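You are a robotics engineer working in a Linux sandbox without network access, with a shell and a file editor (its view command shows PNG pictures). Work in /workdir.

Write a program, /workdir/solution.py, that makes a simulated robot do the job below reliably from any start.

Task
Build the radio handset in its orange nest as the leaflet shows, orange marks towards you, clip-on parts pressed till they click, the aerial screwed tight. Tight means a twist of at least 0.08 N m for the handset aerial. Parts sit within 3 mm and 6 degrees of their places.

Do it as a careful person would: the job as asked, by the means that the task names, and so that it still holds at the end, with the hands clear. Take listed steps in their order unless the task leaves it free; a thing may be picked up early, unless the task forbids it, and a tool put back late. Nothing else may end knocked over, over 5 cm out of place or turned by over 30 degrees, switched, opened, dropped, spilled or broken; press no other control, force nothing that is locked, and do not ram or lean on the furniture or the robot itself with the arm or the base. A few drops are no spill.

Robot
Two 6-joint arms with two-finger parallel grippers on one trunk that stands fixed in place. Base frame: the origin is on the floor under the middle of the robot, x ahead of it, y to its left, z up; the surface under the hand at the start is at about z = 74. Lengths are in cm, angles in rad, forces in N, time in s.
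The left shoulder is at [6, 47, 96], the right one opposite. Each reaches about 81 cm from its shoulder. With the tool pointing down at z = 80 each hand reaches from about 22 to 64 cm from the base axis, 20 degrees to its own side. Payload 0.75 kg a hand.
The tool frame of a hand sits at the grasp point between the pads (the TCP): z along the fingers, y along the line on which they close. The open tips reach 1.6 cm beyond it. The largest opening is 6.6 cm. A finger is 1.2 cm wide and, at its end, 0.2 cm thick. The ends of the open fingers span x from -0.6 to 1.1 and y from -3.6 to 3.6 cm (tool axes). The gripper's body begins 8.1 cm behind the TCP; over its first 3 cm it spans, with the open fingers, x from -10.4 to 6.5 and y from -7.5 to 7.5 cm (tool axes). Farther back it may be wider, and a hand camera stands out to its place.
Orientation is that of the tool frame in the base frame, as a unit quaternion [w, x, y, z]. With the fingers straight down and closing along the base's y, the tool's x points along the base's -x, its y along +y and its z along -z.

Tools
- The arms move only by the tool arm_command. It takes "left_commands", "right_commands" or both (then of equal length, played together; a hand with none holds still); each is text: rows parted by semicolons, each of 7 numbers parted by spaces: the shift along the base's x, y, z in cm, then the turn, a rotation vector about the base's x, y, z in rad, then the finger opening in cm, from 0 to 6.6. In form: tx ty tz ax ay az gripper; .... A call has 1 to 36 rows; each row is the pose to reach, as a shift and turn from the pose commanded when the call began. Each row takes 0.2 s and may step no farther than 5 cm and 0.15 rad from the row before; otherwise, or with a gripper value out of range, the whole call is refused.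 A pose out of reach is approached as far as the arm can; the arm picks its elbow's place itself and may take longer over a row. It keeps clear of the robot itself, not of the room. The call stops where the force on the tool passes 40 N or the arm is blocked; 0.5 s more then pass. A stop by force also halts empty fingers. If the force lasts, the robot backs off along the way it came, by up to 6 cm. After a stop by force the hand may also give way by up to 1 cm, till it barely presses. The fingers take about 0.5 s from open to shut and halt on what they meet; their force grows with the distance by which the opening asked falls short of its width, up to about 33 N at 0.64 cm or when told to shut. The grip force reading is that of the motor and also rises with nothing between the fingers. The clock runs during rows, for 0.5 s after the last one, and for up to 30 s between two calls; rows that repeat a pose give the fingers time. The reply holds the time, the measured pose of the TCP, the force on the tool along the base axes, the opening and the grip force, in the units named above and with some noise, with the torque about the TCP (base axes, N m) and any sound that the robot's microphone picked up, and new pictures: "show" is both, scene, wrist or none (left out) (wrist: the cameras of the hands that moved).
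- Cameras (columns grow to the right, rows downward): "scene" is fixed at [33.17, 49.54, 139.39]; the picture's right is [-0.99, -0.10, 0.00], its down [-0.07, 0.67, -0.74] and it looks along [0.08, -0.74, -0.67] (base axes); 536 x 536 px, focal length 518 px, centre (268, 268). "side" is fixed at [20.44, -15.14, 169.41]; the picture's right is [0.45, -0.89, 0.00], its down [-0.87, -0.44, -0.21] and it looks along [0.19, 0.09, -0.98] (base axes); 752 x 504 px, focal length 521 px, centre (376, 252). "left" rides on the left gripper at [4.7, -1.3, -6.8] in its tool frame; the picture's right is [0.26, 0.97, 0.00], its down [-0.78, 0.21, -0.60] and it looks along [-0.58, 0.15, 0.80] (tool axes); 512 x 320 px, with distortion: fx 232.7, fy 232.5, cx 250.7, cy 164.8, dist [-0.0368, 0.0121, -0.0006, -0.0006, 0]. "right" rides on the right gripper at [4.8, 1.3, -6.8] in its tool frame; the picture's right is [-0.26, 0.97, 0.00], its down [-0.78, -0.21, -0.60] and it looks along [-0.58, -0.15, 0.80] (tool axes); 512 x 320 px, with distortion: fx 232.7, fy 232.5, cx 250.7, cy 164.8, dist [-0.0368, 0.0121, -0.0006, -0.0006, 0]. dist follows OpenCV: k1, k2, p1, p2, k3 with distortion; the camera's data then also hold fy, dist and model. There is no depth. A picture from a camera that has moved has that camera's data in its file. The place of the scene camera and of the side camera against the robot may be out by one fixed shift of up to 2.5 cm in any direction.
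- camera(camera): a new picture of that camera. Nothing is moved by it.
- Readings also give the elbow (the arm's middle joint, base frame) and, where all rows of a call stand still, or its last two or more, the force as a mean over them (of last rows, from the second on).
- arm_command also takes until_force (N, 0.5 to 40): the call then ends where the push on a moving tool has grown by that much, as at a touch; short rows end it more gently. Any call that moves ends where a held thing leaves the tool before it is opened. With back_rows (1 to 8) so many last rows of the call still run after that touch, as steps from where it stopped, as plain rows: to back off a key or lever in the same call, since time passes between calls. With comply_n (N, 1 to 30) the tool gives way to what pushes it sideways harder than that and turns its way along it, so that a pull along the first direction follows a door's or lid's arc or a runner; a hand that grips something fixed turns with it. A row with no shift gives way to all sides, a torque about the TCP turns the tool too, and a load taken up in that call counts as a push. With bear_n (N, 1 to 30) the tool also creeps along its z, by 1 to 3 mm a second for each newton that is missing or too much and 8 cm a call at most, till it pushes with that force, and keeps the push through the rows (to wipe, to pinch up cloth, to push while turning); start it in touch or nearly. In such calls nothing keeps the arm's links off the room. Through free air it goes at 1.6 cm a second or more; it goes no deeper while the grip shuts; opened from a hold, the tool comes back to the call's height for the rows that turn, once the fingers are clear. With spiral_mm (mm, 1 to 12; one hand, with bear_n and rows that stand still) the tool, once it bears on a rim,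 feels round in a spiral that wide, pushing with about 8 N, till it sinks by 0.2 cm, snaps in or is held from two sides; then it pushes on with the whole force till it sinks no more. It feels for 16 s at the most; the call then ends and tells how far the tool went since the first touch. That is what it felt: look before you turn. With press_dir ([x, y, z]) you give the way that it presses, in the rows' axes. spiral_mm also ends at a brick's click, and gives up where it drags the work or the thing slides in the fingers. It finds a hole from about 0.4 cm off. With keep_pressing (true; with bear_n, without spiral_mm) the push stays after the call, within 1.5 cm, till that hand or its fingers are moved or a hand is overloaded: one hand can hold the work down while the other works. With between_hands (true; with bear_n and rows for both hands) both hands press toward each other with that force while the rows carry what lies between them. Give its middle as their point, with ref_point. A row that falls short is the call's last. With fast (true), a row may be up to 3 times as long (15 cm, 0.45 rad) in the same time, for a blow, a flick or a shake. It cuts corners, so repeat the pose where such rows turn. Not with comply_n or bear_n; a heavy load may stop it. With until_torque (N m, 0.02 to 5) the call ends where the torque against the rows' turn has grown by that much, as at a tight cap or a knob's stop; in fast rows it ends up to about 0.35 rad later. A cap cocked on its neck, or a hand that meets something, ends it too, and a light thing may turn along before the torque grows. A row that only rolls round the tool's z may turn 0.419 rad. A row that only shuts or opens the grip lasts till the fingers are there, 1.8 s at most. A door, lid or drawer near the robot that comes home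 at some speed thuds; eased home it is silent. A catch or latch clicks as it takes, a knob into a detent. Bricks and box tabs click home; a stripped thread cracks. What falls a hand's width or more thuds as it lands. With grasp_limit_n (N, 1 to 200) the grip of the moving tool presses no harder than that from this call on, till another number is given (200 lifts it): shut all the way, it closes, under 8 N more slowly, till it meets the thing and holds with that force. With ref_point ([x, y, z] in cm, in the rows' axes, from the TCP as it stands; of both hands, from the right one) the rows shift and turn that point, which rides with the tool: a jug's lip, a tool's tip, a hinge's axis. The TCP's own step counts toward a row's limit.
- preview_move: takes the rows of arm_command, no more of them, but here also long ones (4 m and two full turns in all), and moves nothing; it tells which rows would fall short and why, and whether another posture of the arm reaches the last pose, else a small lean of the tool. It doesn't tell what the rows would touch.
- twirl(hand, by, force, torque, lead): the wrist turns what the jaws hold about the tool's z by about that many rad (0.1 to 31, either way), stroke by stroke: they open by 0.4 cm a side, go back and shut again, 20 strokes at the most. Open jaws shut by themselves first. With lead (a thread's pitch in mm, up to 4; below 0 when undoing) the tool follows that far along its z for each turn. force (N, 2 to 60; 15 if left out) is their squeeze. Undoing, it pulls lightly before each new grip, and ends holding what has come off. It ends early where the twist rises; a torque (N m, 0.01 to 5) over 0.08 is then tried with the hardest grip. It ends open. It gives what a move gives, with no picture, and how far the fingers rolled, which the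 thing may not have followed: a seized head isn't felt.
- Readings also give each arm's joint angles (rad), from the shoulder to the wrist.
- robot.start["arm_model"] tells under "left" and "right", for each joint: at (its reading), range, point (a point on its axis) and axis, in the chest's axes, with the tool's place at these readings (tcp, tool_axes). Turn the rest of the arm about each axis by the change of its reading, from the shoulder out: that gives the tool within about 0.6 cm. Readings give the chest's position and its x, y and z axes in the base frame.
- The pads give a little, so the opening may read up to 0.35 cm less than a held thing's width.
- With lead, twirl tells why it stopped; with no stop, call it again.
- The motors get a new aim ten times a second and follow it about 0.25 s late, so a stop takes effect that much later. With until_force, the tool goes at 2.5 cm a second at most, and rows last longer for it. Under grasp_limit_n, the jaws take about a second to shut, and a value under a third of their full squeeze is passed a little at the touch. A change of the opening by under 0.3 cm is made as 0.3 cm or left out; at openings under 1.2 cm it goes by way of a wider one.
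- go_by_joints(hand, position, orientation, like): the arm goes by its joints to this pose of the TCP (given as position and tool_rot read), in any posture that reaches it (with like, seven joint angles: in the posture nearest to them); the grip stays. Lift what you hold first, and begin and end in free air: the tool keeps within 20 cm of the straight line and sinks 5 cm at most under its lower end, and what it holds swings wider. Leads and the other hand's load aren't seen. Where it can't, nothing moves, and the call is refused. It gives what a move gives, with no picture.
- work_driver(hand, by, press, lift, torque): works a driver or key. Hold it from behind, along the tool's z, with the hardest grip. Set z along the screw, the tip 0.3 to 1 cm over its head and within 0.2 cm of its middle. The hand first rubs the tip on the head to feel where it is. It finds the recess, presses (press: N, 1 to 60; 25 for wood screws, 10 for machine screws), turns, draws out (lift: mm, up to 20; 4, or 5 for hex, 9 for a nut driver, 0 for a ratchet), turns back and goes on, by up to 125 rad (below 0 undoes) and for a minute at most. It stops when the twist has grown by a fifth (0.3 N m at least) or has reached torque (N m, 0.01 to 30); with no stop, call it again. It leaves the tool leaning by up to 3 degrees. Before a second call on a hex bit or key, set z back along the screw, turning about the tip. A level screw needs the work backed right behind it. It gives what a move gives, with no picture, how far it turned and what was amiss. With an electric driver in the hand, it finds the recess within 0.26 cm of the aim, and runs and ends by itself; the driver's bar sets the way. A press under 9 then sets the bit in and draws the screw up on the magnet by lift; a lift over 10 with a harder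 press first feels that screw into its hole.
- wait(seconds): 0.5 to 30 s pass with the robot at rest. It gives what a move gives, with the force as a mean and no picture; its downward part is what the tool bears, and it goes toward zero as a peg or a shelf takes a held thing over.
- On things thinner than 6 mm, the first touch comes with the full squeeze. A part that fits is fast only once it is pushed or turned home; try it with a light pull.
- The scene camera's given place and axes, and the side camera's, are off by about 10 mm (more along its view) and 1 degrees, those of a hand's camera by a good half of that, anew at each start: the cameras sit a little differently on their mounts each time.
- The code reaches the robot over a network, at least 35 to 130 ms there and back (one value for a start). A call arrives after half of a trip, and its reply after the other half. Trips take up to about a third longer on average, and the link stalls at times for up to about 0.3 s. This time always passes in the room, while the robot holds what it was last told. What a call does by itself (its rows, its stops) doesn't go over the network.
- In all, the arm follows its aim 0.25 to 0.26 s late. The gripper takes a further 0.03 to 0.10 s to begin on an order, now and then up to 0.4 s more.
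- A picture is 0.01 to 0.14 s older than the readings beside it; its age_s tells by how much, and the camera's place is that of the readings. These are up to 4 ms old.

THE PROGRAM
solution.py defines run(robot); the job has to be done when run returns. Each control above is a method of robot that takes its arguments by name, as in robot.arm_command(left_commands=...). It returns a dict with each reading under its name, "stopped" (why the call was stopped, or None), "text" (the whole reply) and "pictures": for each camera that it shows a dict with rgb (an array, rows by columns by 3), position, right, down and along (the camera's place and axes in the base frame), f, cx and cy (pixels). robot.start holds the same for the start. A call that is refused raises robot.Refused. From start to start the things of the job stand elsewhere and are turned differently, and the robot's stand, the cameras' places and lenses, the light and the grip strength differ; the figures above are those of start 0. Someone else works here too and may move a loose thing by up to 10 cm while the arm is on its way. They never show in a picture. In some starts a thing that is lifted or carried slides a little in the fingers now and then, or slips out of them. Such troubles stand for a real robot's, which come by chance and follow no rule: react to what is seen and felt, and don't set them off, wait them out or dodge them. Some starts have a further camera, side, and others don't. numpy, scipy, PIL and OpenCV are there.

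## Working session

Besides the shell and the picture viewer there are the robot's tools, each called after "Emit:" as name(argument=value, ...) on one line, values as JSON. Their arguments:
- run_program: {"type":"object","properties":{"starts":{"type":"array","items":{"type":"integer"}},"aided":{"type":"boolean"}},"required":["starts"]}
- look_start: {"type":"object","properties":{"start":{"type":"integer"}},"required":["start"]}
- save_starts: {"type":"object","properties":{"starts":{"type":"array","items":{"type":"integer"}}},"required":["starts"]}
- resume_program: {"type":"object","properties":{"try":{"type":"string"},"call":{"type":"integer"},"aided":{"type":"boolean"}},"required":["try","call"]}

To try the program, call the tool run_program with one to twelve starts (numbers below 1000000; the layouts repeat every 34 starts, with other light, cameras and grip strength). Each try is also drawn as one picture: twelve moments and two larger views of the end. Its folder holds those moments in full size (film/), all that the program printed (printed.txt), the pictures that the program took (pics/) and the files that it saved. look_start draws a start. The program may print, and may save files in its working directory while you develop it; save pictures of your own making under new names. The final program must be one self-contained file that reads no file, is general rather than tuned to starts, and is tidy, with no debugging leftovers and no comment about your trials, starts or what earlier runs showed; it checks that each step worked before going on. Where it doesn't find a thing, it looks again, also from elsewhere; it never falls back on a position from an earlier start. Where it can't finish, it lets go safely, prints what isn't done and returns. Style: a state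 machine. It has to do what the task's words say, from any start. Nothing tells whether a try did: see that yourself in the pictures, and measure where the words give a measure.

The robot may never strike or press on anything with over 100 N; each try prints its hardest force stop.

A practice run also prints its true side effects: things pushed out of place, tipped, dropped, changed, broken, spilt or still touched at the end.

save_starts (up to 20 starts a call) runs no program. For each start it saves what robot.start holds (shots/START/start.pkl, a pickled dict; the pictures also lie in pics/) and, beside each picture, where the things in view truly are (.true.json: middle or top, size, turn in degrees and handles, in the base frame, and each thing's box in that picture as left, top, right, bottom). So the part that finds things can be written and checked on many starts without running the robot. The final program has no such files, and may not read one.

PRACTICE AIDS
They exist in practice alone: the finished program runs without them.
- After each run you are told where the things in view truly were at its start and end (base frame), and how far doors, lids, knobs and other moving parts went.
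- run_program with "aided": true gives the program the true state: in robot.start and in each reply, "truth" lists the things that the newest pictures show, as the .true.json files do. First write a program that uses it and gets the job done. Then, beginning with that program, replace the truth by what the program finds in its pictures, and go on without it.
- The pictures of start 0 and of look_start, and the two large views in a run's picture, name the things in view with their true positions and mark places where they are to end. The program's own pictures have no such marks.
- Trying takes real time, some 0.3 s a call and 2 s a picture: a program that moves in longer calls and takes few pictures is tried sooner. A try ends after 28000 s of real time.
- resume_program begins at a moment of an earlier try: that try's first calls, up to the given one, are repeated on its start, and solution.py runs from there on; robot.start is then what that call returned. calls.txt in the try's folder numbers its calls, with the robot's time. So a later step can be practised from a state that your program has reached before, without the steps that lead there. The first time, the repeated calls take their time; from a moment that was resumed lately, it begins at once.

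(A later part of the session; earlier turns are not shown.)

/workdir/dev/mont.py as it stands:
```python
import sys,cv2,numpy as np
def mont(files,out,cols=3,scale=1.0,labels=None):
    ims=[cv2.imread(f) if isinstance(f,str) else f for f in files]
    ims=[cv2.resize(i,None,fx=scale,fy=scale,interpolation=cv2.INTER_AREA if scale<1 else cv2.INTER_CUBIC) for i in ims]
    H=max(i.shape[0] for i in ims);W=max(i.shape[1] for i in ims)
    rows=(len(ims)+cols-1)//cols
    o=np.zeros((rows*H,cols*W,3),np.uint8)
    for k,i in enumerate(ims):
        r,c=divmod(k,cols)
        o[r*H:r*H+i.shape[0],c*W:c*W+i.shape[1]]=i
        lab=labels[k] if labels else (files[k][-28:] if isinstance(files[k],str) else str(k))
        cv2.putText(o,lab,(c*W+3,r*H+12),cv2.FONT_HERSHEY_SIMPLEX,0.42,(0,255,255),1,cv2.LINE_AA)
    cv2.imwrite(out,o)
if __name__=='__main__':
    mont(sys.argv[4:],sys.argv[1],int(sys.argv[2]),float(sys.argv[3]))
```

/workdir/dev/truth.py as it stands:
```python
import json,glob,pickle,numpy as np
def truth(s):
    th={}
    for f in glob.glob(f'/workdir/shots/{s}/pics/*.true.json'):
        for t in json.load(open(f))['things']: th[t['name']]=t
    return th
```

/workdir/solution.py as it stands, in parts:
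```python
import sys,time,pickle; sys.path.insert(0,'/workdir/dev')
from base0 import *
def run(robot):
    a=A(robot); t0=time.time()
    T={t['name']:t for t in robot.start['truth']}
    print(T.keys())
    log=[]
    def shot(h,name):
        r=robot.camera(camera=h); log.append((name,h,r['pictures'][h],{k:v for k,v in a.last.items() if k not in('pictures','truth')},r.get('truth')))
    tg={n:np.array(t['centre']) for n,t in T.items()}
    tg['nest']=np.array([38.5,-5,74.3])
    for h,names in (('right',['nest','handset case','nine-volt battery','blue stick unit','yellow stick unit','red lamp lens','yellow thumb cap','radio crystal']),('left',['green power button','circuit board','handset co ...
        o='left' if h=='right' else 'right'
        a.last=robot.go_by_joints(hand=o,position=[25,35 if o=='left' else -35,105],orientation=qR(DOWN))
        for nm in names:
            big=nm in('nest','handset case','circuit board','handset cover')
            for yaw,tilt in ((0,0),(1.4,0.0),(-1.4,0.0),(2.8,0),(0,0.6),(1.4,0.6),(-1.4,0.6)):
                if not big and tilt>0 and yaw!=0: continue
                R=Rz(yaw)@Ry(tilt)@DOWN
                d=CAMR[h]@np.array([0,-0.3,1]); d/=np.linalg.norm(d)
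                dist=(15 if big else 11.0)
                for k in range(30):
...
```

View /workdir/tmp/m.png

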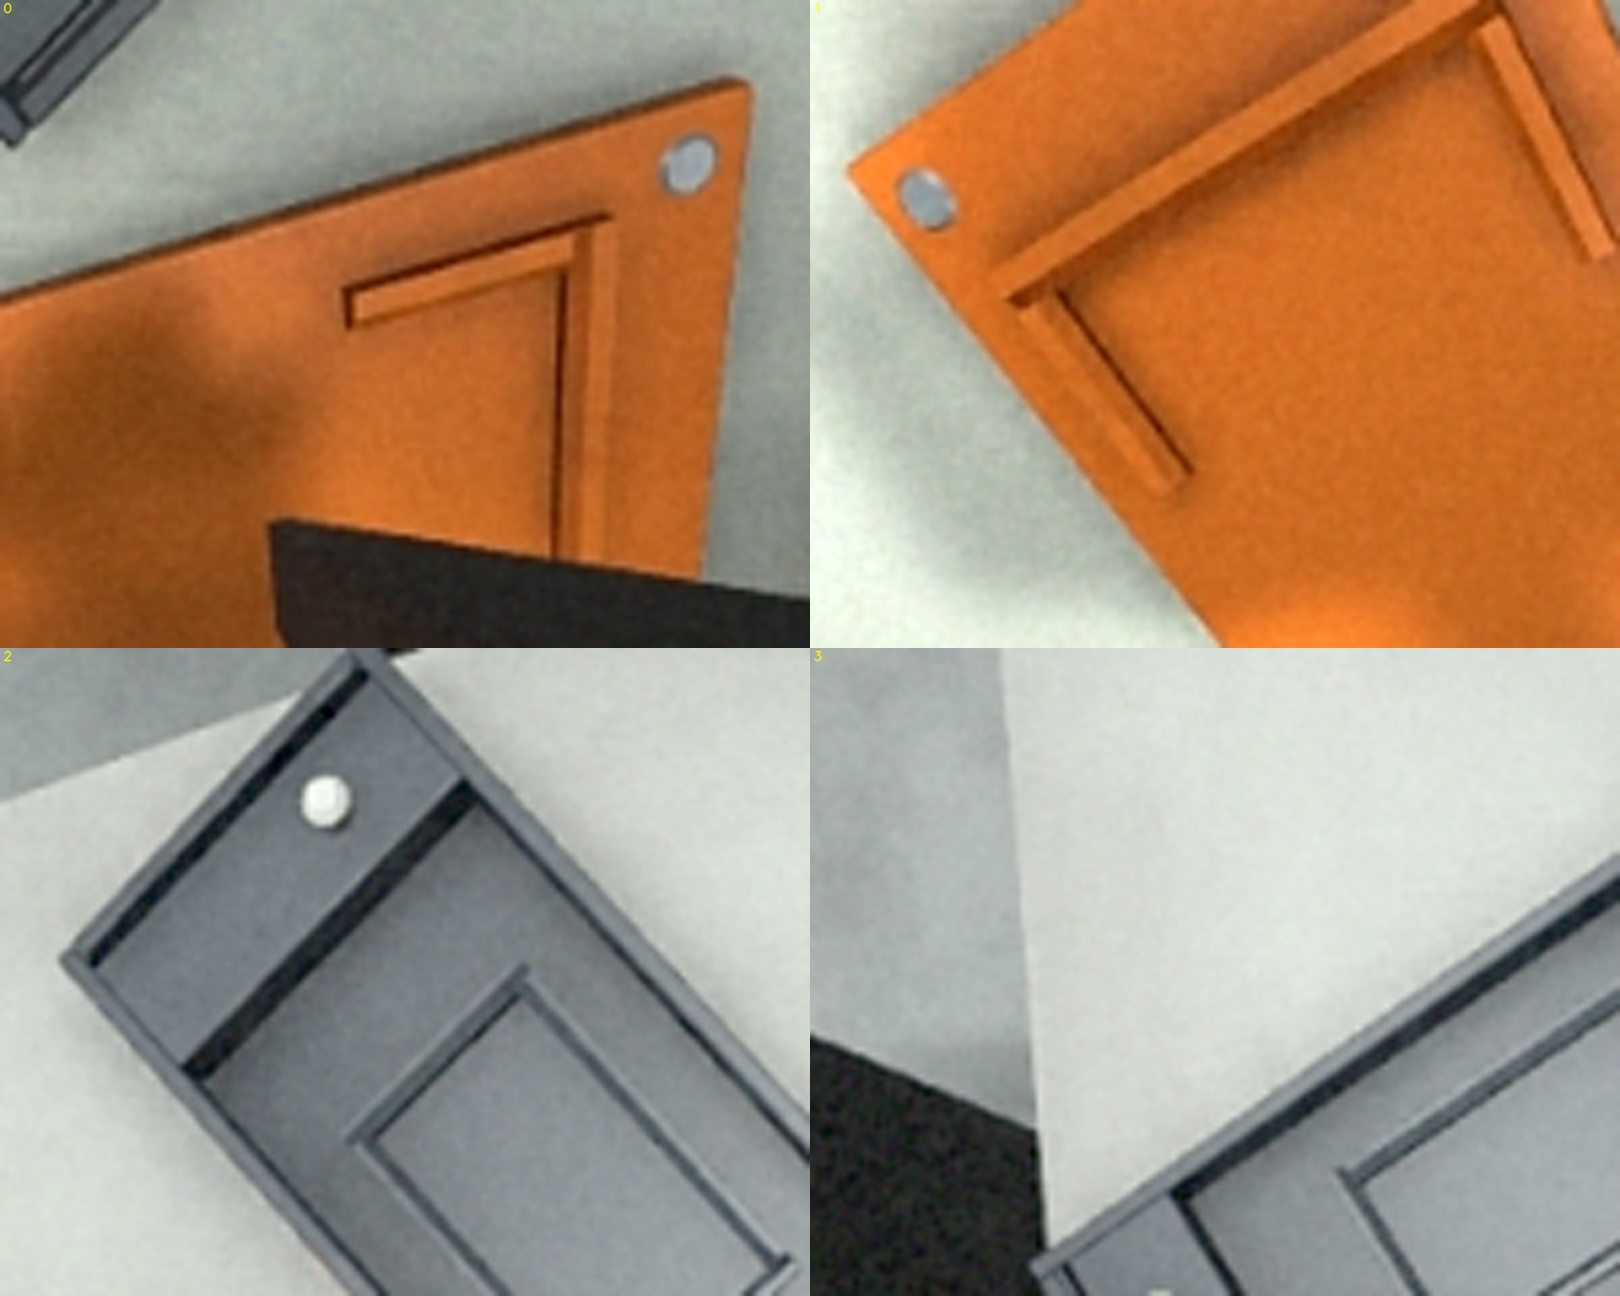

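```bash
cd /workdir; cat > src/10_geom.py <<'E'
# ---------------------------------------------------------------- geometry

X, Y, Z = np.eye(3)


def turn(vector):
    """Rotation matrix of a rotation vector."""
    return cv2.Rodrigues(np.asarray(vector, float))[0]


def rotvec(matrix):
    return Rotation.from_matrix(matrix).as_rotvec()


def frame(rotation=np.eye(3), place=(0, 0, 0)):
    out = np.eye(4)
    out[:3, :3], out[:3, 3] = rotation, place
    return out


def shift(x=0.0, y=0.0, z=0.0):
    return frame(place=(x, y, z))


def inverse(pose):
    back = pose[:3, :3].T
    return frame(back, -back @ pose[:3, 3])


def apply(pose, points):
    return np.asarray(points, float) @ pose[:3, :3].T + pose[:3, 3]


def squared_up(matrix):
    u, _, v = np.linalg.svd(matrix)
    return u @ v


def unit(vector):
    return vector / (np.linalg.norm(vector, axis=-1, keepdims=True) + 1e-12)


def nudge(pose, step):
    """The pose after a turn and a shift, both in its own axes."""
    return pose @ frame(turn(step[:3]), step[3:])


def gap(pose, other):
    """The step that nudges pose to other."""
    between = inverse(pose) @ other
    return np.r_[rotvec(between[:3, :3]), between[:3, 3]]


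def angle_between(a, b):
    return float(np.arccos(np.clip(unit(a) @ unit(b), -1, 1)))


def aligning(a, b):
    """The least rotation that takes direction a to direction b."""
    return turn(unit(np.cross(a, b)) * angle_between(a, b))


def heading(pose):
    return float(np.arctan2(pose[1, 0], pose[0, 0]))


def wrapped(angle):
    return (angle + np.pi) % (2 * np.pi) - np.pi


class Shape:
    """A rigid thing as convex solids, which hide, and as points on edges, which are matched."""

    SPACING = 0.16

    def __init__(self):
        self.solids, self.corners, self.rows = [], [], []

    def edge(self, a, b, one, other, paint, crease=1.0):
        """An edge between faces with the normals one and other; crease 0 shows only as an outline."""
        a, b = np.asarray(a, float), np.asarray(b, float)
        count = max(1, int(round(np.linalg.norm(b - a) / self.SPACING)))
        for k in (np.arange(count) + 0.5) / count:
            self.rows.append(np.r_[a + k * (b - a), unit(b - a), one, other, crease, PAINTS.index(paint)])

    def solid(self, corners):
        corners = np.asarray(corners, float)
        self.corners.append(corners)
        self.solids.append(np.unique(ConvexHull(corners).equations.round(6), axis=0))
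        return self

    def box(self, xs, ys, zs, paint, crease=1.0, solid=True):
        spans = np.array([sorted(xs), sorted(ys), sorted(zs)], float)
        if solid:
            self.solid(list(product(*spans)))
        for along, i, j in product(range(3), (0, 1), (0, 1)) if paint else ():
            first, second = (along + 1) % 3, (along + 2) % 3
            a, b, one, other = np.zeros((4, 3))
            a[along], b[along] = spans[along]
            a[first] = b[first] = spans[first, i]
            a[second] = b[second] = spans[second, j]
            one[first], other[second] = 2 * i - 1, 2 * j - 1
            self.edge(a, b, one, other, paint, crease)
        return self

    def lathe(self, x, y, profile, paint, crease=1.0):
        """A convex turned solid about an upright axis; the profile lists (radius, height) from below."""
        profile = np.array(profile, float)
        sides = 32 if profile[:, 0].max() > 0.45 else 16
        around = np.arange(sides + 1) * 2 * np.pi / sides
        spoke = np.c_[np.cos(around), np.sin(around), 0 * around]
        middle = unit(spoke[:-1] + spoke[1:])
        base = np.array([x, y, 0.0])
        self.solid([base + r * s + z * Z for r, z in profile for s in spoke[:-1:sides // 16]])
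        slopes = [(0, -1), *unit(np.diff(profile, axis=0)[:, ::-1] * [1, -1]), (0, 1)]
        for k, (r, z) in enumerate(profile):
            below, above = slopes[k], slopes[k + 1]
            for s in range(sides):
                normal = above[0] * middle[s] + above[1] * Z
                self.rows.append(np.r_[base + r * middle[s] + z * Z, np.cross(Z, middle[s]),
                                       below[0] * middle[s] + below[1] * Z, normal, crease, PAINTS.index(paint)])
                if k + 1 < len(profile):
                    self.edge(base + r * spoke[s] + z * Z, base + profile[k + 1, 0] * spoke[s] + profile[k + 1, 1] * Z,
                              above[0] * middle[s - 1] + above[1] * Z, normal, paint, 0.0)
        return self

    def patch(self, outline, normal, paint):
        """A flat mark or the mouth of a hole."""
        outline = np.asarray(outline, float)
        for a, b in zip(outline, np.roll(outline, -1, axis=0)):
            outward = unit(np.cross(b - a, normal))
            self.edge(a, b, normal, outward * np.sign(outward @ (a - outline.mean(axis=0))), paint, -1.0)
        return self

    def disc(self, x, y, z, radius, paint, normal=Z):
        around = np.linspace(0, 2 * np.pi, max(12, int(32 * radius)), endpoint=False)
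        radius /= np.cos(np.pi / len(around))
        return self.patch(np.c_[x + radius * np.cos(around), y + radius * np.sin(around), z + 0 * around], normal, paint)

    def add(self, other, pose=np.eye(4)):
        rows = np.array(other.rows).reshape(-1, 14)
        rows[:, :12] = (rows[:, :12].reshape(-1, 3) @ pose[:3, :3].T).reshape(-1, 12)
        rows[:, :3] += pose[:3, 3]
        self.rows = [*self.rows, *rows]
        self.corners += [apply(pose, c) for c in other.corners]
        self.solids += [planes @ inverse(pose) for planes in other.solids]
        return self

    @cached_property
    def table(self):
        return np.array(self.rows).reshape(-1, 14)

    @cached_property
    def hull(self):
        corners = np.vstack(self.corners)
        return corners[ConvexHull(corners).vertices]

    @cached_property
    def centre(self):
        return (self.hull.min(axis=0) + self.hull.max(axis=0)) / 2

    def hides(self, eye, points, grow=-0.012):
        """Which of the points the solids, grown by so much, hide from the eye."""
        if not self.solids:
            return np.zeros(len(points), bool)
        planes = np.vstack(self.solids).astype(np.float32)
        starts = np.cumsum([0] + [len(s) for s in self.solids[:-1]])
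        height = (planes[:, :3] @ eye + planes[:, 3] - grow).astype(np.float32)[:, None]
        rate = planes[:, :3] @ (points - eye).T.astype(np.float32)
        crossing = -height / np.where(np.abs(rate) < 1e-9, np.float32(1e-9), rate)
        enter = np.maximum.reduceat(np.where(rate <= -1e-9, crossing, np.float32(0)), starts)
        leave = np.minimum.reduceat(np.where(rate > -1e-9, crossing, np.float32(1)), starts)
        return (enter < leave).any(axis=0)
E
cat > src/00_head.py <<'E'
"""Builds the radio handset in its nest. Lengths are in cm, angles in rad, forces in N."""

from dataclasses import dataclass, field
from functools import cached_property
from itertools import product

import cv2
import numpy as np
from scipy.spatial import ConvexHull
from scipy.spatial.transform import Rotation

PAINTS = ['plain', 'dark', 'light', 'orange', 'yellow', 'green', 'blue', 'red', 'screw']
E
cat > src/30_vision.py <<'E'
# ---------------------------------------------------------------- matching shapes to pictures

# What rises across an outline towards the inside of a thing of each paint, as weights of red, green and blue.
RISES = np.array([(0, 0, 0), (-.33, -.33, -.33), (.33, .33, .33), (1, -.2, -.8), (.55, .45, -1), (-.8, 1, -.2),
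                  (-.65, -.35, 1), (1, -.6, -.4), (-.8, .1, 1)], np.float32)


class View:
    """One picture, white-balanced, with its lens."""

    def __init__(self, picture):
        rgb = np.asarray(picture['rgb'], np.float32)
        coarse = cv2.resize(rgb, None, fx=0.125, fy=0.125, interpolation=cv2.INTER_AREA).reshape(-1, 3)
        grey = coarse[np.ptp(coarse, axis=1) < 0.3 * coarse.max(axis=1)]
        grey = grey if len(grey) > 50 else coarse
        bright = grey[grey.sum(axis=1) >= np.percentile(grey.sum(axis=1), 70)]
        self.rgb = rgb / np.maximum(np.median(bright, axis=0), 1).astype(np.float32)
        self.size = np.array(rgb.shape[1::-1])
        self.focal = np.array([picture['f'], picture.get('fy', picture['f'])], float)
        self.middle = np.array([picture['cx'], picture['cy']], float) - PIXEL_ORIGIN
        self.lens = np.array(picture.get('dist', np.zeros(5)), float)
        self.told = frame(squared_up(np.array([picture[k] for k in ('right', 'down', 'along')], float).T),
                          picture['position'])
        self.pose = self.told
        self.blocked = np.zeros(rgb.shape[:2], np.uint8)

    def project(self, points):
        """Pixels of points that are given in the camera's axes."""
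        flat = points[..., :2] / np.maximum(points[..., 2:], 0.3)
        x, y = flat[..., 0], flat[..., 1]
        k1, k2, p1, p2 = self.lens[:4]
        r2 = np.minimum(x * x + y * y, 3.0)
        scale = 1 + r2 * (k1 + r2 * k2)
        bent = np.stack([x * scale + 2 * p1 * x * y + p2 * (r2 + 2 * x * x),
                         y * scale + 2 * p2 * x * y + p1 * (r2 + 2 * y * y)], -1)
        return bent * self.focal + self.middle

    def rays(self, pixels):
        matrix = np.array([[self.focal[0], 0, self.middle[0]], [0, self.focal[1], self.middle[1]], [0, 0, 1]])
        flat = cv2.undistortPoints(np.asarray(pixels, float).reshape(-1, 1, 2), matrix, self.lens).reshape(-1, 2)
        return np.c_[flat, np.ones(len(flat))]

    def on_level(self, pixels, z):
        """Where the rays through these pixels meet the level z."""
        rays = self.rays(pixels) @ self.pose[:3, :3].T
        return self.pose[:3, 3] + rays * ((z - self.pose[2, 3]) / np.minimum(rays[:, 2:], -1e-3))

    def shows(self, pixels, border=3):
        inside = ((pixels >= border) & (pixels <= self.size - 1 - border)).all(axis=-1)
        spots = np.clip(np.round(pixels), 0, self.size - 1).astype(int)
        return inside & (self.blocked[spots[..., 1], spots[..., 0]] == 0)

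    def sample(self, pixels, image=None):
        pixels = np.asarray(pixels, np.float32)
        flat = pixels.reshape(len(pixels), -1, 2)
        out = cv2.remap(self.rgb if image is None else image, flat, None, cv2.INTER_LINEAR, borderMode=cv2.BORDER_REPLICATE)
        return out.reshape(pixels.shape[:-1] + out.shape[2:])

    @cached_property
    def slopes(self):
        """The picture's gradient against its local brightness: rows, columns, direction, colour."""
        soft = cv2.GaussianBlur(self.rgb, (0, 0), 1.2)
        level = cv2.GaussianBlur(self.rgb.max(axis=2), (0, 0), 3)[..., None] + 0.15
        return np.stack([cv2.Sobel(soft, cv2.CV_32F, *d, scale=0.125) / level for d in ((1, 0), (0, 1))], 2)


@dataclass
class Edges:
    """The edge points of a shape that a view should show."""
    index: np.ndarray
    points: np.ndarray
    pixels: np.ndarray
    normals: np.ndarray
    rises: np.ndarray
    weights: np.ndarray


@dataclass
class Match:
    """A shape's pose in the camera's axes, the share and number of edge points that agree, and their information."""
    pose: np.ndarray
    share: float = 0.0
    count: float = 0.0
    information: np.ndarray = field(default_factory=lambda: np.zeros((6, 6)))


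def visible_edges(view, shape, pose, screens=(), most=700):
    """screens are other (shape, pose) that may stand in front."""
    table, eye = shape.table, inverse(pose)[:3, 3]
    sight = unit(eye - table[:, :3])
    one, other = (sight * table[:, 6:9]).sum(axis=1), (sight * table[:, 9:12]).sum(axis=1)
    crease = table[:, 12]
    outline = ((one > 0) != (other > 0)) & (crease >= 0)
    keep = outline | ((crease > 0) & (one > 0.05) & (other > 0.05)) | ((crease < 0) & (one > 0.15))
    keep &= np.abs((sight * table[:, 3:6]).sum(axis=1)) < 0.95
    seen = apply(pose, table[:, :3])
    index = np.flatnonzero(keep & (seen[:, 2] > 2) & view.shows(view.project(seen)))
    index = index[::1 + len(index) // (3 * most)]
    index = index[~shape.hides(eye, table[index, :3] + 0.02 * sight[index])]
    for screen, place in screens:
        back = inverse(place)
        index = index[~screen.hides(back[:3, 3], apply(back, seen[index]), grow=0.1)]
    index = index[::1 + len(index) // most]
    rows, seen = table[index], seen[index]
    pixels = view.project(seen)
    along = view.project(seen + 0.01 * rows[:, 3:6] @ pose[:3, :3].T) - pixels
    normals = unit(along[:, ::-1] * [1, -1])
    outward = np.where(crease[index, None] < 0, rows[:, 9:12], rows[:, 6:9] + rows[:, 9:12])
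    normals *= np.sign(((view.project(seen + 0.01 * outward @ pose[:3, :3].T) - pixels) * normals).sum(axis=1, keepdims=True))
    bounding = outline[index] | (crease[index] < 0)
    return Edges(index, rows[:, :3], pixels, normals, RISES[rows[:, 13].astype(int)] * bounding[:, None],
                 np.where(bounding, 1.0, 0.5 * crease[index]))


def edge_strength(slope, rises):
    """How well colour gradients along the outward normal suit an edge of that paint."""
    plain = np.linalg.norm(slope, axis=-1) / np.sqrt(3)
    painted = -(slope * rises).sum(axis=-1)
    return np.where(rises.any(axis=-1), np.maximum(painted + 0.3 * plain, 0), plain)


def edge_offsets(view, edges, reach):
    """How far along its normal each edge truly lies, and how clear it is (0 to 1)."""
    step = 0.5 if reach < 4 else 1.0
    across = np.arange(-np.ceil(reach / step) * step - 1.5, np.ceil(reach / step) * step + 1.51, step)
    normals = edges.normals[:, None, None]
    spots = (edges.pixels[:, None, None] + across[None, :, None, None] * normals
             + np.array([-1.5, -0.5, 0.5, 1.5])[None, None, :, None] * normals[..., ::-1] * [1, -1])
    colours = view.sample(spots).mean(axis=2)
    span = int(round(2 / step))
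    level = colours.max(axis=2).mean(axis=1)[:, None, None] + 0.15
    strength = edge_strength((colours[:, span:] - colours[:, :-span]) / level, edges.rises[:, None])
    before, here, after = strength[:, :-2], strength[:, 1:-1], strength[:, 2:]
    places = across[span // 2 + 1:-span // 2 - 1]
    peaks = np.where((here >= before) & (here > after), here, 0)
    best = (np.sqrt(peaks) * np.exp(-0.5 * (places / reach) ** 2)).argmax(axis=1)
    pick = np.arange(len(best)), best
    bend = np.minimum(before[pick] - 2 * here[pick] + after[pick], -1e-6)
    offsets = places[best] + step * np.clip(0.5 * (before[pick] - after[pick]) / bend, -0.5, 0.5)
    clear = np.clip((peaks[pick] - 0.025) / 0.07, 0, 1)
    return offsets, clear * view.shows(edges.pixels + offsets[:, None] * edges.normals, 2)


def edge_jacobian(view, edges, pose):
    """How each edge moves along its normal as the pose is nudged."""
    seen = apply(pose, edges.points)
    scaled = edges.normals * view.focal / seen[:, 2:]
    pull = np.c_[scaled, -(scaled * seen[:, :2]).sum(axis=1) / seen[:, 2]] @ pose[:3, :3]
    return np.c_[np.cross(edges.points, pull), pull]


def firmness(pose, axes, turns, shifts, about=(0, 0, 0)):
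    """Information that holds a pose within these spreads, along axes (given like the pose), about a point of its own."""
    own = pose[:3, :3].T @ axes
    mix = np.zeros((6, 6))
    mix[:3, :3] = mix[3:, 3:] = own.T
    mix[3:, :3] = own.T @ np.cross(np.eye(3), np.asarray(about, float)).T
    return mix.T @ np.diag(1 / np.square(np.r_[np.broadcast_to(turns, 3), np.broadcast_to(shifts, 3)])) @ mix


def refine(view, shape, pose, prior, firm, screens=(), reaches=(6, 4, 2.5, 1.5, 1.5)):
    """Moves the pose till the shape's edges lie on the picture's, held towards the prior by firm."""
    match = Match(pose)
    for reach in reaches:
        edges = visible_edges(view, shape, pose, screens)
        if len(edges.index) < 8:
            return Match(pose)
        offsets, clear = edge_offsets(view, edges, reach)
        jacobian = edge_jacobian(view, edges, pose)
        pulled, step = gap(pose, prior), np.zeros(6)
        spread = 0.5 + 0.2 * reach
        for width in (1.5 * reach, reach, max(0.6 * reach, 1.0)):
            left = offsets - jacobian @ step
            weights = clear * edges.weights / (1 + (2 * left / width) ** 2) ** 2 / spread ** 2
            information = jacobian.T @ (jacobian * weights[:, None])
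            step = np.linalg.solve(information + firm, jacobian.T @ (weights * offsets) + firm @ pulled)
        pose = nudge(pose, step)
        agree = (edges.weights * clear * np.exp(-0.5 * ((offsets - jacobian @ step) / 0.7) ** 2)).sum()
        match = Match(pose, agree / edges.weights.sum(), agree, information)
    return match


def slide_search(view, shape, pose, radius, screens=(), swing=False):
    """The best fit among sideways shifts by up to radius pixels, as (score, pose); with swing the camera turns instead."""
    edges = visible_edges(view, shape, pose, screens, most=160)
    if len(edges.index) < 8:
        return 0.0, pose
    span = np.arange(-(radius // 2) * 2, radius + 1, 2)
    moves = np.stack(np.meshgrid(span, span), -1).reshape(-1, 2)
    spots = edges.pixels[:, None] + moves
    cells = np.clip(np.round(spots), 0, view.size - 1).astype(int)
    slope = np.einsum('nmdc,nd->nmc', view.slopes[cells[..., 1], cells[..., 0]], edges.normals.astype(np.float32))
    strength = np.tanh(edge_strength(slope, edges.rises[:, None]) / 0.05)
    scores = edges.weights @ np.where(view.shows(spots), strength, 0.2) / edges.weights.sum()
    best = (scores - 0.04 * (moves ** 2).sum(axis=1) / radius ** 2).argmax()
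    middle = apply(pose, edges.points).mean(axis=0)
    ray = view.rays(view.project(middle) + moves[best])[0]
    if swing:
        return scores[best], frame(aligning(middle, ray)) @ pose
    return scores[best], shift(*(ray * middle[2] - middle)) @ pose
E
sed -i 's/^PAINTS = .*/&\nPIXEL_ORIGIN = 0.5/' src/00_head.py
cat > build.sh <<'E'
#!/bin/bash
# usage: build.sh [extra file]  -> solution.py ; always writes dev/lib.py
cd /workdir
python3 - "$@" <<'P'
import glob,sys
txt='\n\n\n'.join(open(f).read().strip('\n') for f in sorted(glob.glob('src/*.py')))+'\n'
open('dev/lib.py','w').write(txt)
if len(sys.argv)>1:
    if sys.argv[1]!='final': txt+='\n\n'+'\n\n'.join(open(f).read() for f in sys.argv[1:])
    open('solution.py','w').write(txt)
P
E
chmod +x build.sh; ./build.sh
cat > dev/viz.py <<'E'
import sys,pickle,json,glob; sys.path.insert(0,'/workdir/dev')
from lib import *
from mont import mont
np.set_printoptions(precision=3,suppress=True,linewidth=160)
def bgr(view,g=0.7): return (np.clip(view.rgb/1.15,0,1)**g*255).astype('u1')[...,::-1].copy()
def overlay(view,items,s=3,crop=None,g=0.7,pad=12):
    im=cv2.resize(bgr(view,g),None,fx=s,fy=s,interpolation=cv2.INTER_CUBIC)
    allp=[]
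    for k,it in enumerate(items):
        shape,pose=it[:2];scr=it[2] if len(it)>2 else ()
        e=visible_edges(view,shape,pose,scr,most=1500)
        if len(e.index)==0: continue
        off,cl=edge_offsets(view,e,1.5); allp.append(e.pixels)
        for p,o,c in zip(e.pixels,off,cl):
            col=(0,255,0) if c>.5 and abs(o)<.8 else (255,0,255)
            cv2.circle(im,tuple(int(x) for x in np.round(((p+.5)*s-.5)*16)),14 if s>=3 else 8,col,-1,cv2.LINE_AA,4)
    if crop is True and allp:
        P=np.vstack(allp);a=np.maximum(P.min(0)-pad,0);b=P.max(0)+pad;crop=(*a,*b)
    if crop not in (None,True):
        x0,y0,x1,y1=[int(c*s) for c in crop];im=im[y0:y1,x0:x1]
    return im
def loadpic(f):
    j=json.load(open(f[:-4]+'.json'));j['rgb']=cv2.imread(f)[...,::-1];return j
def ortho(view,pose,z,ext,S,g=0.7):
    u,v=np.meshgrid(np.arange(-ext[0],ext[0],1/S),np.arange(ext[1],-ext[1],-1/S))
    uv=view.project(apply(pose,np.stack([u,v,np.full_like(u,z)],-1))).astype('f4')
    im=cv2.remap(bgr(view,g),uv[...,0],uv[...,1],cv2.INTER_CUBIC)
    for x in range(-int(ext[0]),int(ext[0])+1):
        for y in range(-int(ext[1]),int(ext[1])+1):
            cv2.drawMarker(im,(int(round((x+ext[0])*S)),int(round((ext[1]-y)*S))),(255,255,0) if x and y else (0,0,255),cv2.MARKER_CROSS,5)
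    return im
def crude_fingers(view):
    d=(cv2.GaussianBlur(view.rgb.max(2),(0,0),1)<0.33).astype('u1')
    d=cv2.morphologyEx(d,cv2.MORPH_OPEN,np.ones((5,5),'u1'))
    m=np.zeros_like(d)
    return m
def bundle(builder,par,free,obs,iters=6,sig=None,verbose=True,reach=(3,2,1.5,1.5,1.5,1.5,1.5,1.5)):
    """obs: list of [view,pose,screens]; refines params and poses"""
    par=dict(par);p0=dict(par)
    for it in range(iters):
        sh=builder(par);tabs=[]
        for k in free:
            for eps in (1e-4,-1e-4):
                t=builder({**par,k:par[k]+eps}).table
                if t.shape==sh.table.shape: break
            tabs.append((t[:,:3]-sh.table[:,:3])/eps)
        n=len(free);H=np.zeros((n+6*len(obs),)*2);g=np.zeros(len(H));rs=[]
        for i,o in enumerate(obs):
            e=visible_edges(o[0],sh,o[1],o[2] if len(o)>2 else (),most=2000)
            if len(e.index)<8: continue
            off,cl=edge_offsets(o[0],e,reach[min(it,7)]);J=edge_jacobian(o[0],e,o[1])
            A=np.c_[np.array([(t[e.index]*J[:,3:]).sum(1) for t in tabs]).T,J]
            w=cl*e.weights/(1+(off/(0.5*reach[min(it,7)]))**2)**2/0.25
            ix=np.r_[np.arange(n),n+6*i+np.arange(6)]
            H[np.ix_(ix,ix)]+=A.T@(A*w[:,None]);g[ix]+=A.T@(w*off);rs.append(np.sqrt((w*off**2).sum()/w.sum()))
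            if len(o)>3:
                F=o[4];H[np.ix_(ix[n:],ix[n:])]+=F;g[ix[n:]]+=F@gap(o[1],o[3])
        for j,k in enumerate(free): H[j,j]+=1/0.3**2;g[j]+=(p0[k]-par[k])/0.3**2
        H+=np.eye(len(H))*1e-2
        d=np.linalg.solve(H,g);C=np.linalg.inv(H)
        for j,k in enumerate(free): par[k]+=d[j]
        for i,o in enumerate(obs): o[1]=nudge(o[1],d[n+6*i:n+6*i+6])
    if verbose: print(' '.join('%s=%.3f(%.3f)'%(k,par[k],np.sqrt(C[j,j])) for j,k in enumerate(free)),'rms',np.mean(rs).round(3))
    return par
E
cat > dev/m1.py <<'E'
from viz import *
L=pickle.load(open('/workdir/runs/006_start21/log.pkl','rb'))
T={t['name']:t for t in pickle.load(open('/workdir/runs/006_start21/log.pkl','rb'))[0][4]}
from truth import truth
T=truth(21)
def mkview(i):
    v=View(L[i][2])
    if L[i][1]=='right': polys=[[(0,250),(183,138),(192,150),(140,320),(0,320)],[(316,102),(512,135),(512,320),(410,320),(316,125)]]
    else: polys=[[(0,150),(179,110),(179,135),(70,320),(0,320)],[(325,148),(512,260),(512,320),(360,320),(316,165)]]
    for p in polys: cv2.fillConvexPoly(v.blocked,np.array(p),1)
    return v
def tpose(n):
    t=T[n];return frame(turn([0,0,np.radians(t['yaw'])]),[*t['centre'][:2],74])
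def coarse(v,sh,W,rad=30,yaws=(-4,0,4)):
    best=max((slide_search(v,sh,inverse(v.pose)@W@frame(turn([0,0,np.radians(a)])),rad,swing=True) for a in yaws),key=lambda x:x[0])
    F=firmness(best[1],np.eye(3),0.06,1.0)
    return refine(v,sh,best[1],best[1],F,reaches=(8,6,4,3,2,1.5,1.5))
def board(p):
    s=Shape()
    s.box((-6.4,6.4),(-2.3,2.3),(p['b0'],p['b1']),'green')
    return s
def cover(p):
    s=Shape()
    s.box((-7,7),(-2.9,2.9),(0,p['h']),'plain')
    for x in(-1,1): s.disc(x*p['hx'],p['hy'],p['h'],p['hr'],'dark')
    s.disc(p['bx'],p['by'],p['h'],p['br'],'dark')
    s.lathe(p['lx'],p['ly'],[(p['lr'],p['h']),(p['lr'],p['h']+p['lh'])],'dark')
    s.lathe(p['ax'],p['ay'],[(p['ar'],p['h']),(p['ar'],p['h']+p['ah'])],'plain')
    s.patch([(x,-2.9,z) for x,z in((-p['mx'],p['m0']),(p['mx'],p['m0']),(p['mx'],p['m1']),(-p['mx'],p['m1']))],-Y,'orange')
    return s
if __name__=='__main__':
    par=dict(h=3.3,hx=4.2,hy=0,hr=1.1,bx=1.2,by=-1.3,br=.7,lx=-1.2,ly=-1.4,lr=.25,lh=.4,ax=0,ay=1.4,ar=.25,ah=.7,mx=1.5,m0=.15,m1=.7)
    obs=[]
    for i in (28,30,31,34,35,36,37,38):
        v=mkview(i);m=coarse(v,cover(par),tpose('handset cover'));print(i,m.share,m.count);
        if m.count>40: obs.append([v,m.pose])
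    par=bundle(cover,par,[k for k in par],obs,8)
    mont([overlay(o[0],[(cover(par),o[1])],2,True) for o in obs],'/workdir/tmp/m.png',3,1)
E
cd dev; time python3 m1.py
```

```text
28 0.7638549513093715 167.66616181240704
30 0.779503006305779 374.1614430267739
31 0.8279908668472069 254.60719155551612
34 0.7803325934253489 262.9720839843426
35 0.8160884581086641 361.5271869421382
36 0.6945305964533398 338.9309310692298
37 0.7925401312404078 270.25618475297904
38 0.8566549825495231 316.105688560774
h=3.166(0.009) hx=4.208(0.003) hy=0.005(0.003) hr=1.075(0.002) bx=1.102(0.005) by=-1.297(0.004) br=0.699(0.003) lx=-1.303(0.005) ly=-1.393(0.004) lr=0.287(0.003) lh=0.274(0.010) ax=-0.038(0.006) ay=1.455(0.006) ar=0.219(0.004) ah=0.749(0.016) mx=1.519(0.021) m0=0.027(0.010) m1=0.652(0.010) rms 0.178
real	0m17.703s
user	0m16.590s
sys	0m0.727s
```

View /workdir/tmp/m.png

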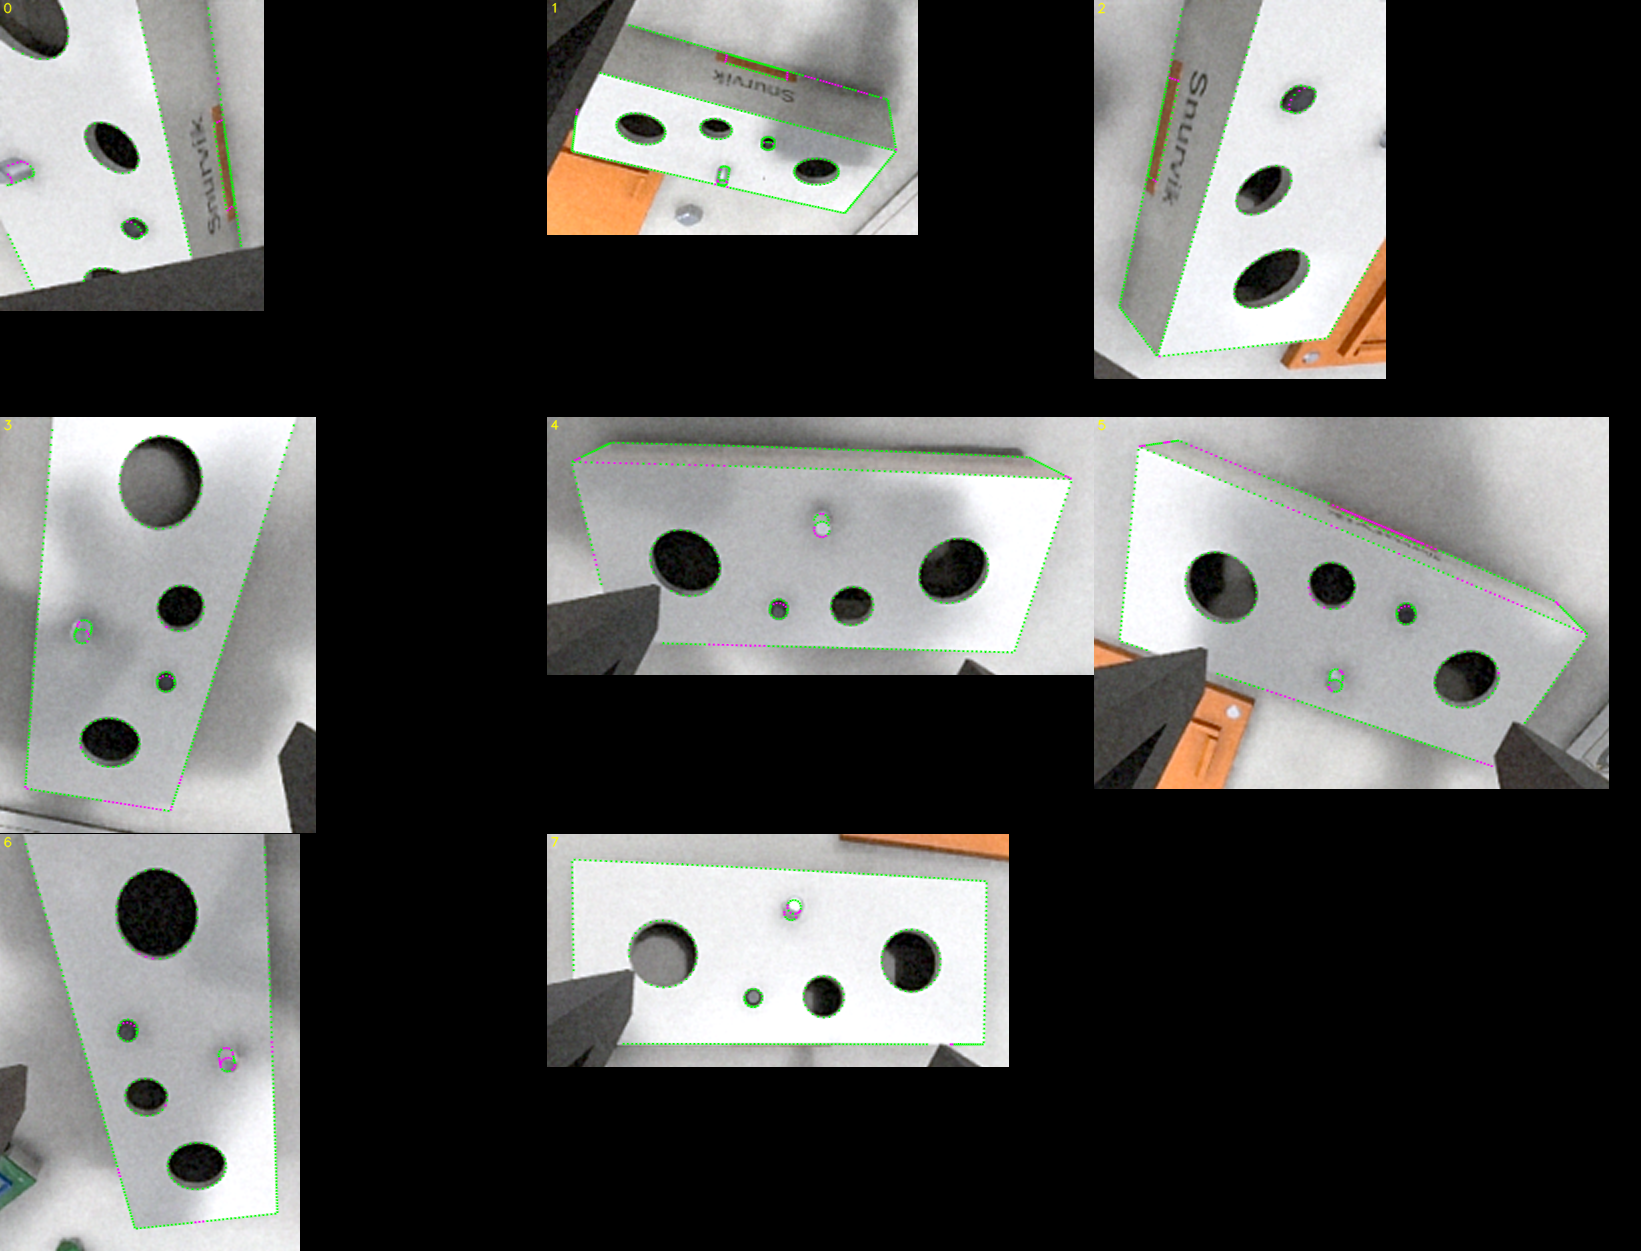

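```bash
cd /workdir/dev; cat > m2.py <<'E'
from m1 import *
def rim(s,x,y,a,b,t,z0,z1,paint,crease=1.0):
    for k in(-1,1):
        s.box((x+k*a,x+k*(a+t)),(y-b-t,y+b+t),(z0,z1),paint,crease)
        s.box((x-a,x+a),(y+k*b,y+k*(b+t)),(z0,z1),paint,crease)
def board(p):
    s=Shape();z=p['b1']
    s.box((-6.4,6.4),(-2.3,2.3),(p['b0'],z),'green')
    rim(s,-p['fx'],0,p['fa'],p['fa'],p['ft'],z,z+p['fh'],'blue')
    rim(s,p['fx'],0,p['fa'],p['fa'],p['ft'],z,z+p['fh'],'yellow')
    rim(s,p['cx'],p['cy'],p['ca'],p['cb'],p['ct'],z,z+p['ch'],'dark')
    s.lathe(p['px'],p['py'],[(p['pr'],z),(p['pr'],z+p['ph'])],'dark')
    for k in(-1,1): s.box((k*p['l0'],k*p['l1']),(-p['ly'],p['ly']),(0,p['b0']),'plain')
    return s
def case(p):
    s=Shape()
    s.box((-7,7),(-2.9,2.9),(0,p['f']),None)
    s.box((-7,7),(-2.9,2.9),(0,p['h']),'dark',solid=False)
    rim(s,0,0,7-p['t'],2.9-p['t'],p['t'],p['f'],p['h'],None)
    s.box((p['t']-7,7-p['t']),(p['t']-2.9,2.9-p['t']),(p['f'],p['h']),'plain',solid=False)
    for k in(-1,1):
        s.box((k*p['e0'],k*(7-p['t'])),(p['t']-2.9,2.9-p['t']),(p['f'],p['eh']),'plain')
        s.lathe(k*p['px'],0,[(p['pr'],p['eh']),(p['pr'],p['eh']+p['ph'])],'light')
    rim(s,p['bx'],p['by'],p['ba'],p['bb'],p['bt'],p['f'],p['f']+p['bh'],'plain')
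    s.patch([(x,-2.92,z) for x,z in((-p['mx'],p['m0']),(p['mx'],p['m0']),(p['mx'],p['m1']),(-p['mx'],p['m1']))],-Y,'orange')
    return s
def nest(p):
    s=Shape();z=p['z']
    s.box((-p['a'],p['a']),(-p['b'],p['b']),(0,z),'orange')
    for i,j in product((-1,1),(-1,1)):
        s.disc(i*p['sx'],j*p['sy'],z+p['sh'],p['sr'],'screw')
        s.box((i*p['g0'],i*p['f0']),(j*p['y0'],j*p['y1']),(z,z+p['fh']),'plain',0.6)
    for i in (-1,1): s.box((i*p['f0'],i*p['f1']),(-p['y1'],p['y1']),(z,z+p['fh']),'plain',0.6)
    return s
if __name__=='__main__':
    out=[]
    par=dict(b0=1.0,b1=1.2,fx=4.2,fa=1.35,ft=.2,fh=.35,cx=0,cy=1.0,ca=.7,cb=.45,ct=.2,ch=.35,px=1.1,py=-1.3,pr=.3,ph=.35,l0=4.8,l1=6.35,ly=2.25)
    obs=[]
    for i in (23,24,25,26,27,28,29,30,31,32,33,34,35,37):
        v=mkview(i);m=coarse(v,board(par),tpose('circuit board'));print(i,m.share,m.count);
        if m.count>40 and m.share>0.4: obs.append([v,m.pose])
    par=bundle(board,par,[k for k in par if k!='b1'],obs,6)
    out+=[ortho(o[0],o[1],1.4,(7,3),55) for o in obs if o is obs[-4] or o is obs[-5]]
    mont([overlay(o[0],[(board(par),o[1])],3,True) for o in obs[-3:]+obs[:3]],'/workdir/tmp/m.png',3,1)
    par=dict(f=.2,h=1.4,t=.25,e0=4.6,eh=1.2,px=5.7,pr=.3,ph=.35,bx=0,by=0,ba=2.3,bb=1.35,bt=.2,bh=.4,mx=1.5,m0=.6,m1=1.2)
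    obs=[]
    for i in (1,2,3,4,5,6,7,8,9):
        v=mkview(i);m=coarse(v,case(par),tpose('handset case'));print(i,m.share,m.count);
        if m.count>40 and m.share>0.3: obs.append([v,m.pose])
    par=bundle(case,par,[k for k in par],obs,6)
    out+=[ortho(o[0],o[1],par['f']+par['bh'],(7.5,3.3),51,.5) for o in obs[-2:]]
    par=dict(z=.4,a=9.3,b=4.3,sx=8.6,sy=3.6,sh=.05,sr=.3,g0=4.7,f0=7.05,f1=7.4,y0=2.95,y1=3.25,fh=.4)
    obs=[]
    for i in (0,1,2,3,4,8,36,37):
        v=mkview(i);m=max([coarse(v,nest(par),frame(turn([0,0,np.radians(a)]),(40.5,-4,74)),40) for a in(-100,-90,-80)],key=lambda m:m.share);print(i,m.share,m.count,(v.pose@m.pose)[:3,3],np.degrees(heading(v.pose@m.pose)));
        if m.count>40 and m.share>0.3: obs.append([v,m.pose])
    par=bundle(nest,par,[k for k in par if k!='a'],obs,6)
    out+=[ortho(o[0],o[1],par['z']+par['fh'],(9.6,4.6),40,1) for o in obs[:2]]
    mont(out,'/workdir/tmp/m2.png',2,1)
E
time python3 m2.py
```

```text
23 0.7194583065858376 276.6317188822546
24 0.8133857572833194 140.3090431313726
25 0.49338318734595277 262.9732388553928
26 0.882909073423822 78.57890753472016
27 0.660692885734331 314.1594671666744
28 0.8077428962122969 499.58898130730563
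29 0.7688957493062344 286.0292187419192
30 0.735023621002263 276.3688814968509
31 0.7873884934298143 298.8139332566145
32 0.8062375917472625 503.49537604616546
33 0.8318979727476964 262.0478614155244
34 0.6483248410683787 278.1313568183345
35 0.7473437052558463 318.3684184389905
37 0.7010968165376726 335.47482671327634
b0=1.064(0.006) fx=4.211(0.002) fa=1.352(0.001) ft=0.212(0.002) fh=0.270(0.003) cx=-0.005(0.003) cy=1.091(0.002) ca=0.671(0.003) cb=0.423(0.003) ct=0.225(0.003) ch=0.321(0.006) px=1.103(0.004) py=-1.304(0.004) pr=0.301(0.003) ph=0.251(0.011) l0=4.838(0.007) l1=6.402(0.003) ly=2.257(0.004) rms 0.281
1 0.6512762005081328 340.94309096600756
2 0.661351984270487 279.751889346416
3 0.552198427867862 246.28049882906646
4 0.4484720803784192 179.6130681915569
5 0.5767187185776758 211.94412907729583
6 0.4202192503197765 192.88063589677742
7 0.5449222419009365 231.0470305659971
8 0.5973581645094386 264.33098779542655
9 0.5230679213006245 239.04204003438542
f=0.139(0.014) h=1.182(0.014) t=0.259(0.002) e0=4.617(0.003) eh=1.124(0.014) px=5.719(0.014) pr=0.350(0.008) ph=0.297(0.025) bx=0.018(0.003) by=0.004(0.002) ba=2.331(0.002) bb=1.371(0.002) bt=0.159(0.002) bh=0.316(0.008) mx=1.715(0.029) m0=0.396(0.019) m1=1.091(0.020) rms 0.347
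0 0.45151196040865255 141.32324360790824 [41.812 -3.165 75.113] -86.49030016006375
1 0.48763010313950256 152.77451131360615 [41.691 -4.091 75.141] -89.41809678980273
2 0.7651956325464064 247.3877480022532 [41.53  -3.904 73.268] -89.03188358898987
3 0.5980939492613114 276.1399763739475 [40.985 -3.315 73.292] -88.80334060541901
4 0.7674647394975098 266.6172505014349 [42.396 -3.325 72.925] -88.42769598497635
8 0.5832967823036274 182.1635851134228 [41.418 -3.667 74.35 ] -89.74094134842153
36 0.7902426381190572 323.1302147268825 [42.243 -3.806 74.167] -89.47044917186507
37 0.629958911917245 320.2711108187273 [40.392 -3.681 73.482] -90.46623163062125
z=0.424(0.009) b=4.368(0.005) sx=8.624(0.009) sy=3.710(0.008) sh=0.023(0.010) sr=0.272(0.005) g0=4.671(0.013) f0=7.171(0.005) f1=7.470(0.006) y0=2.960(0.005) y1=3.362(0.005) fh=0.285(0.006) rms 0.238
real	1m5.601s
user	1m5.170s
sys	0m0.974s
```

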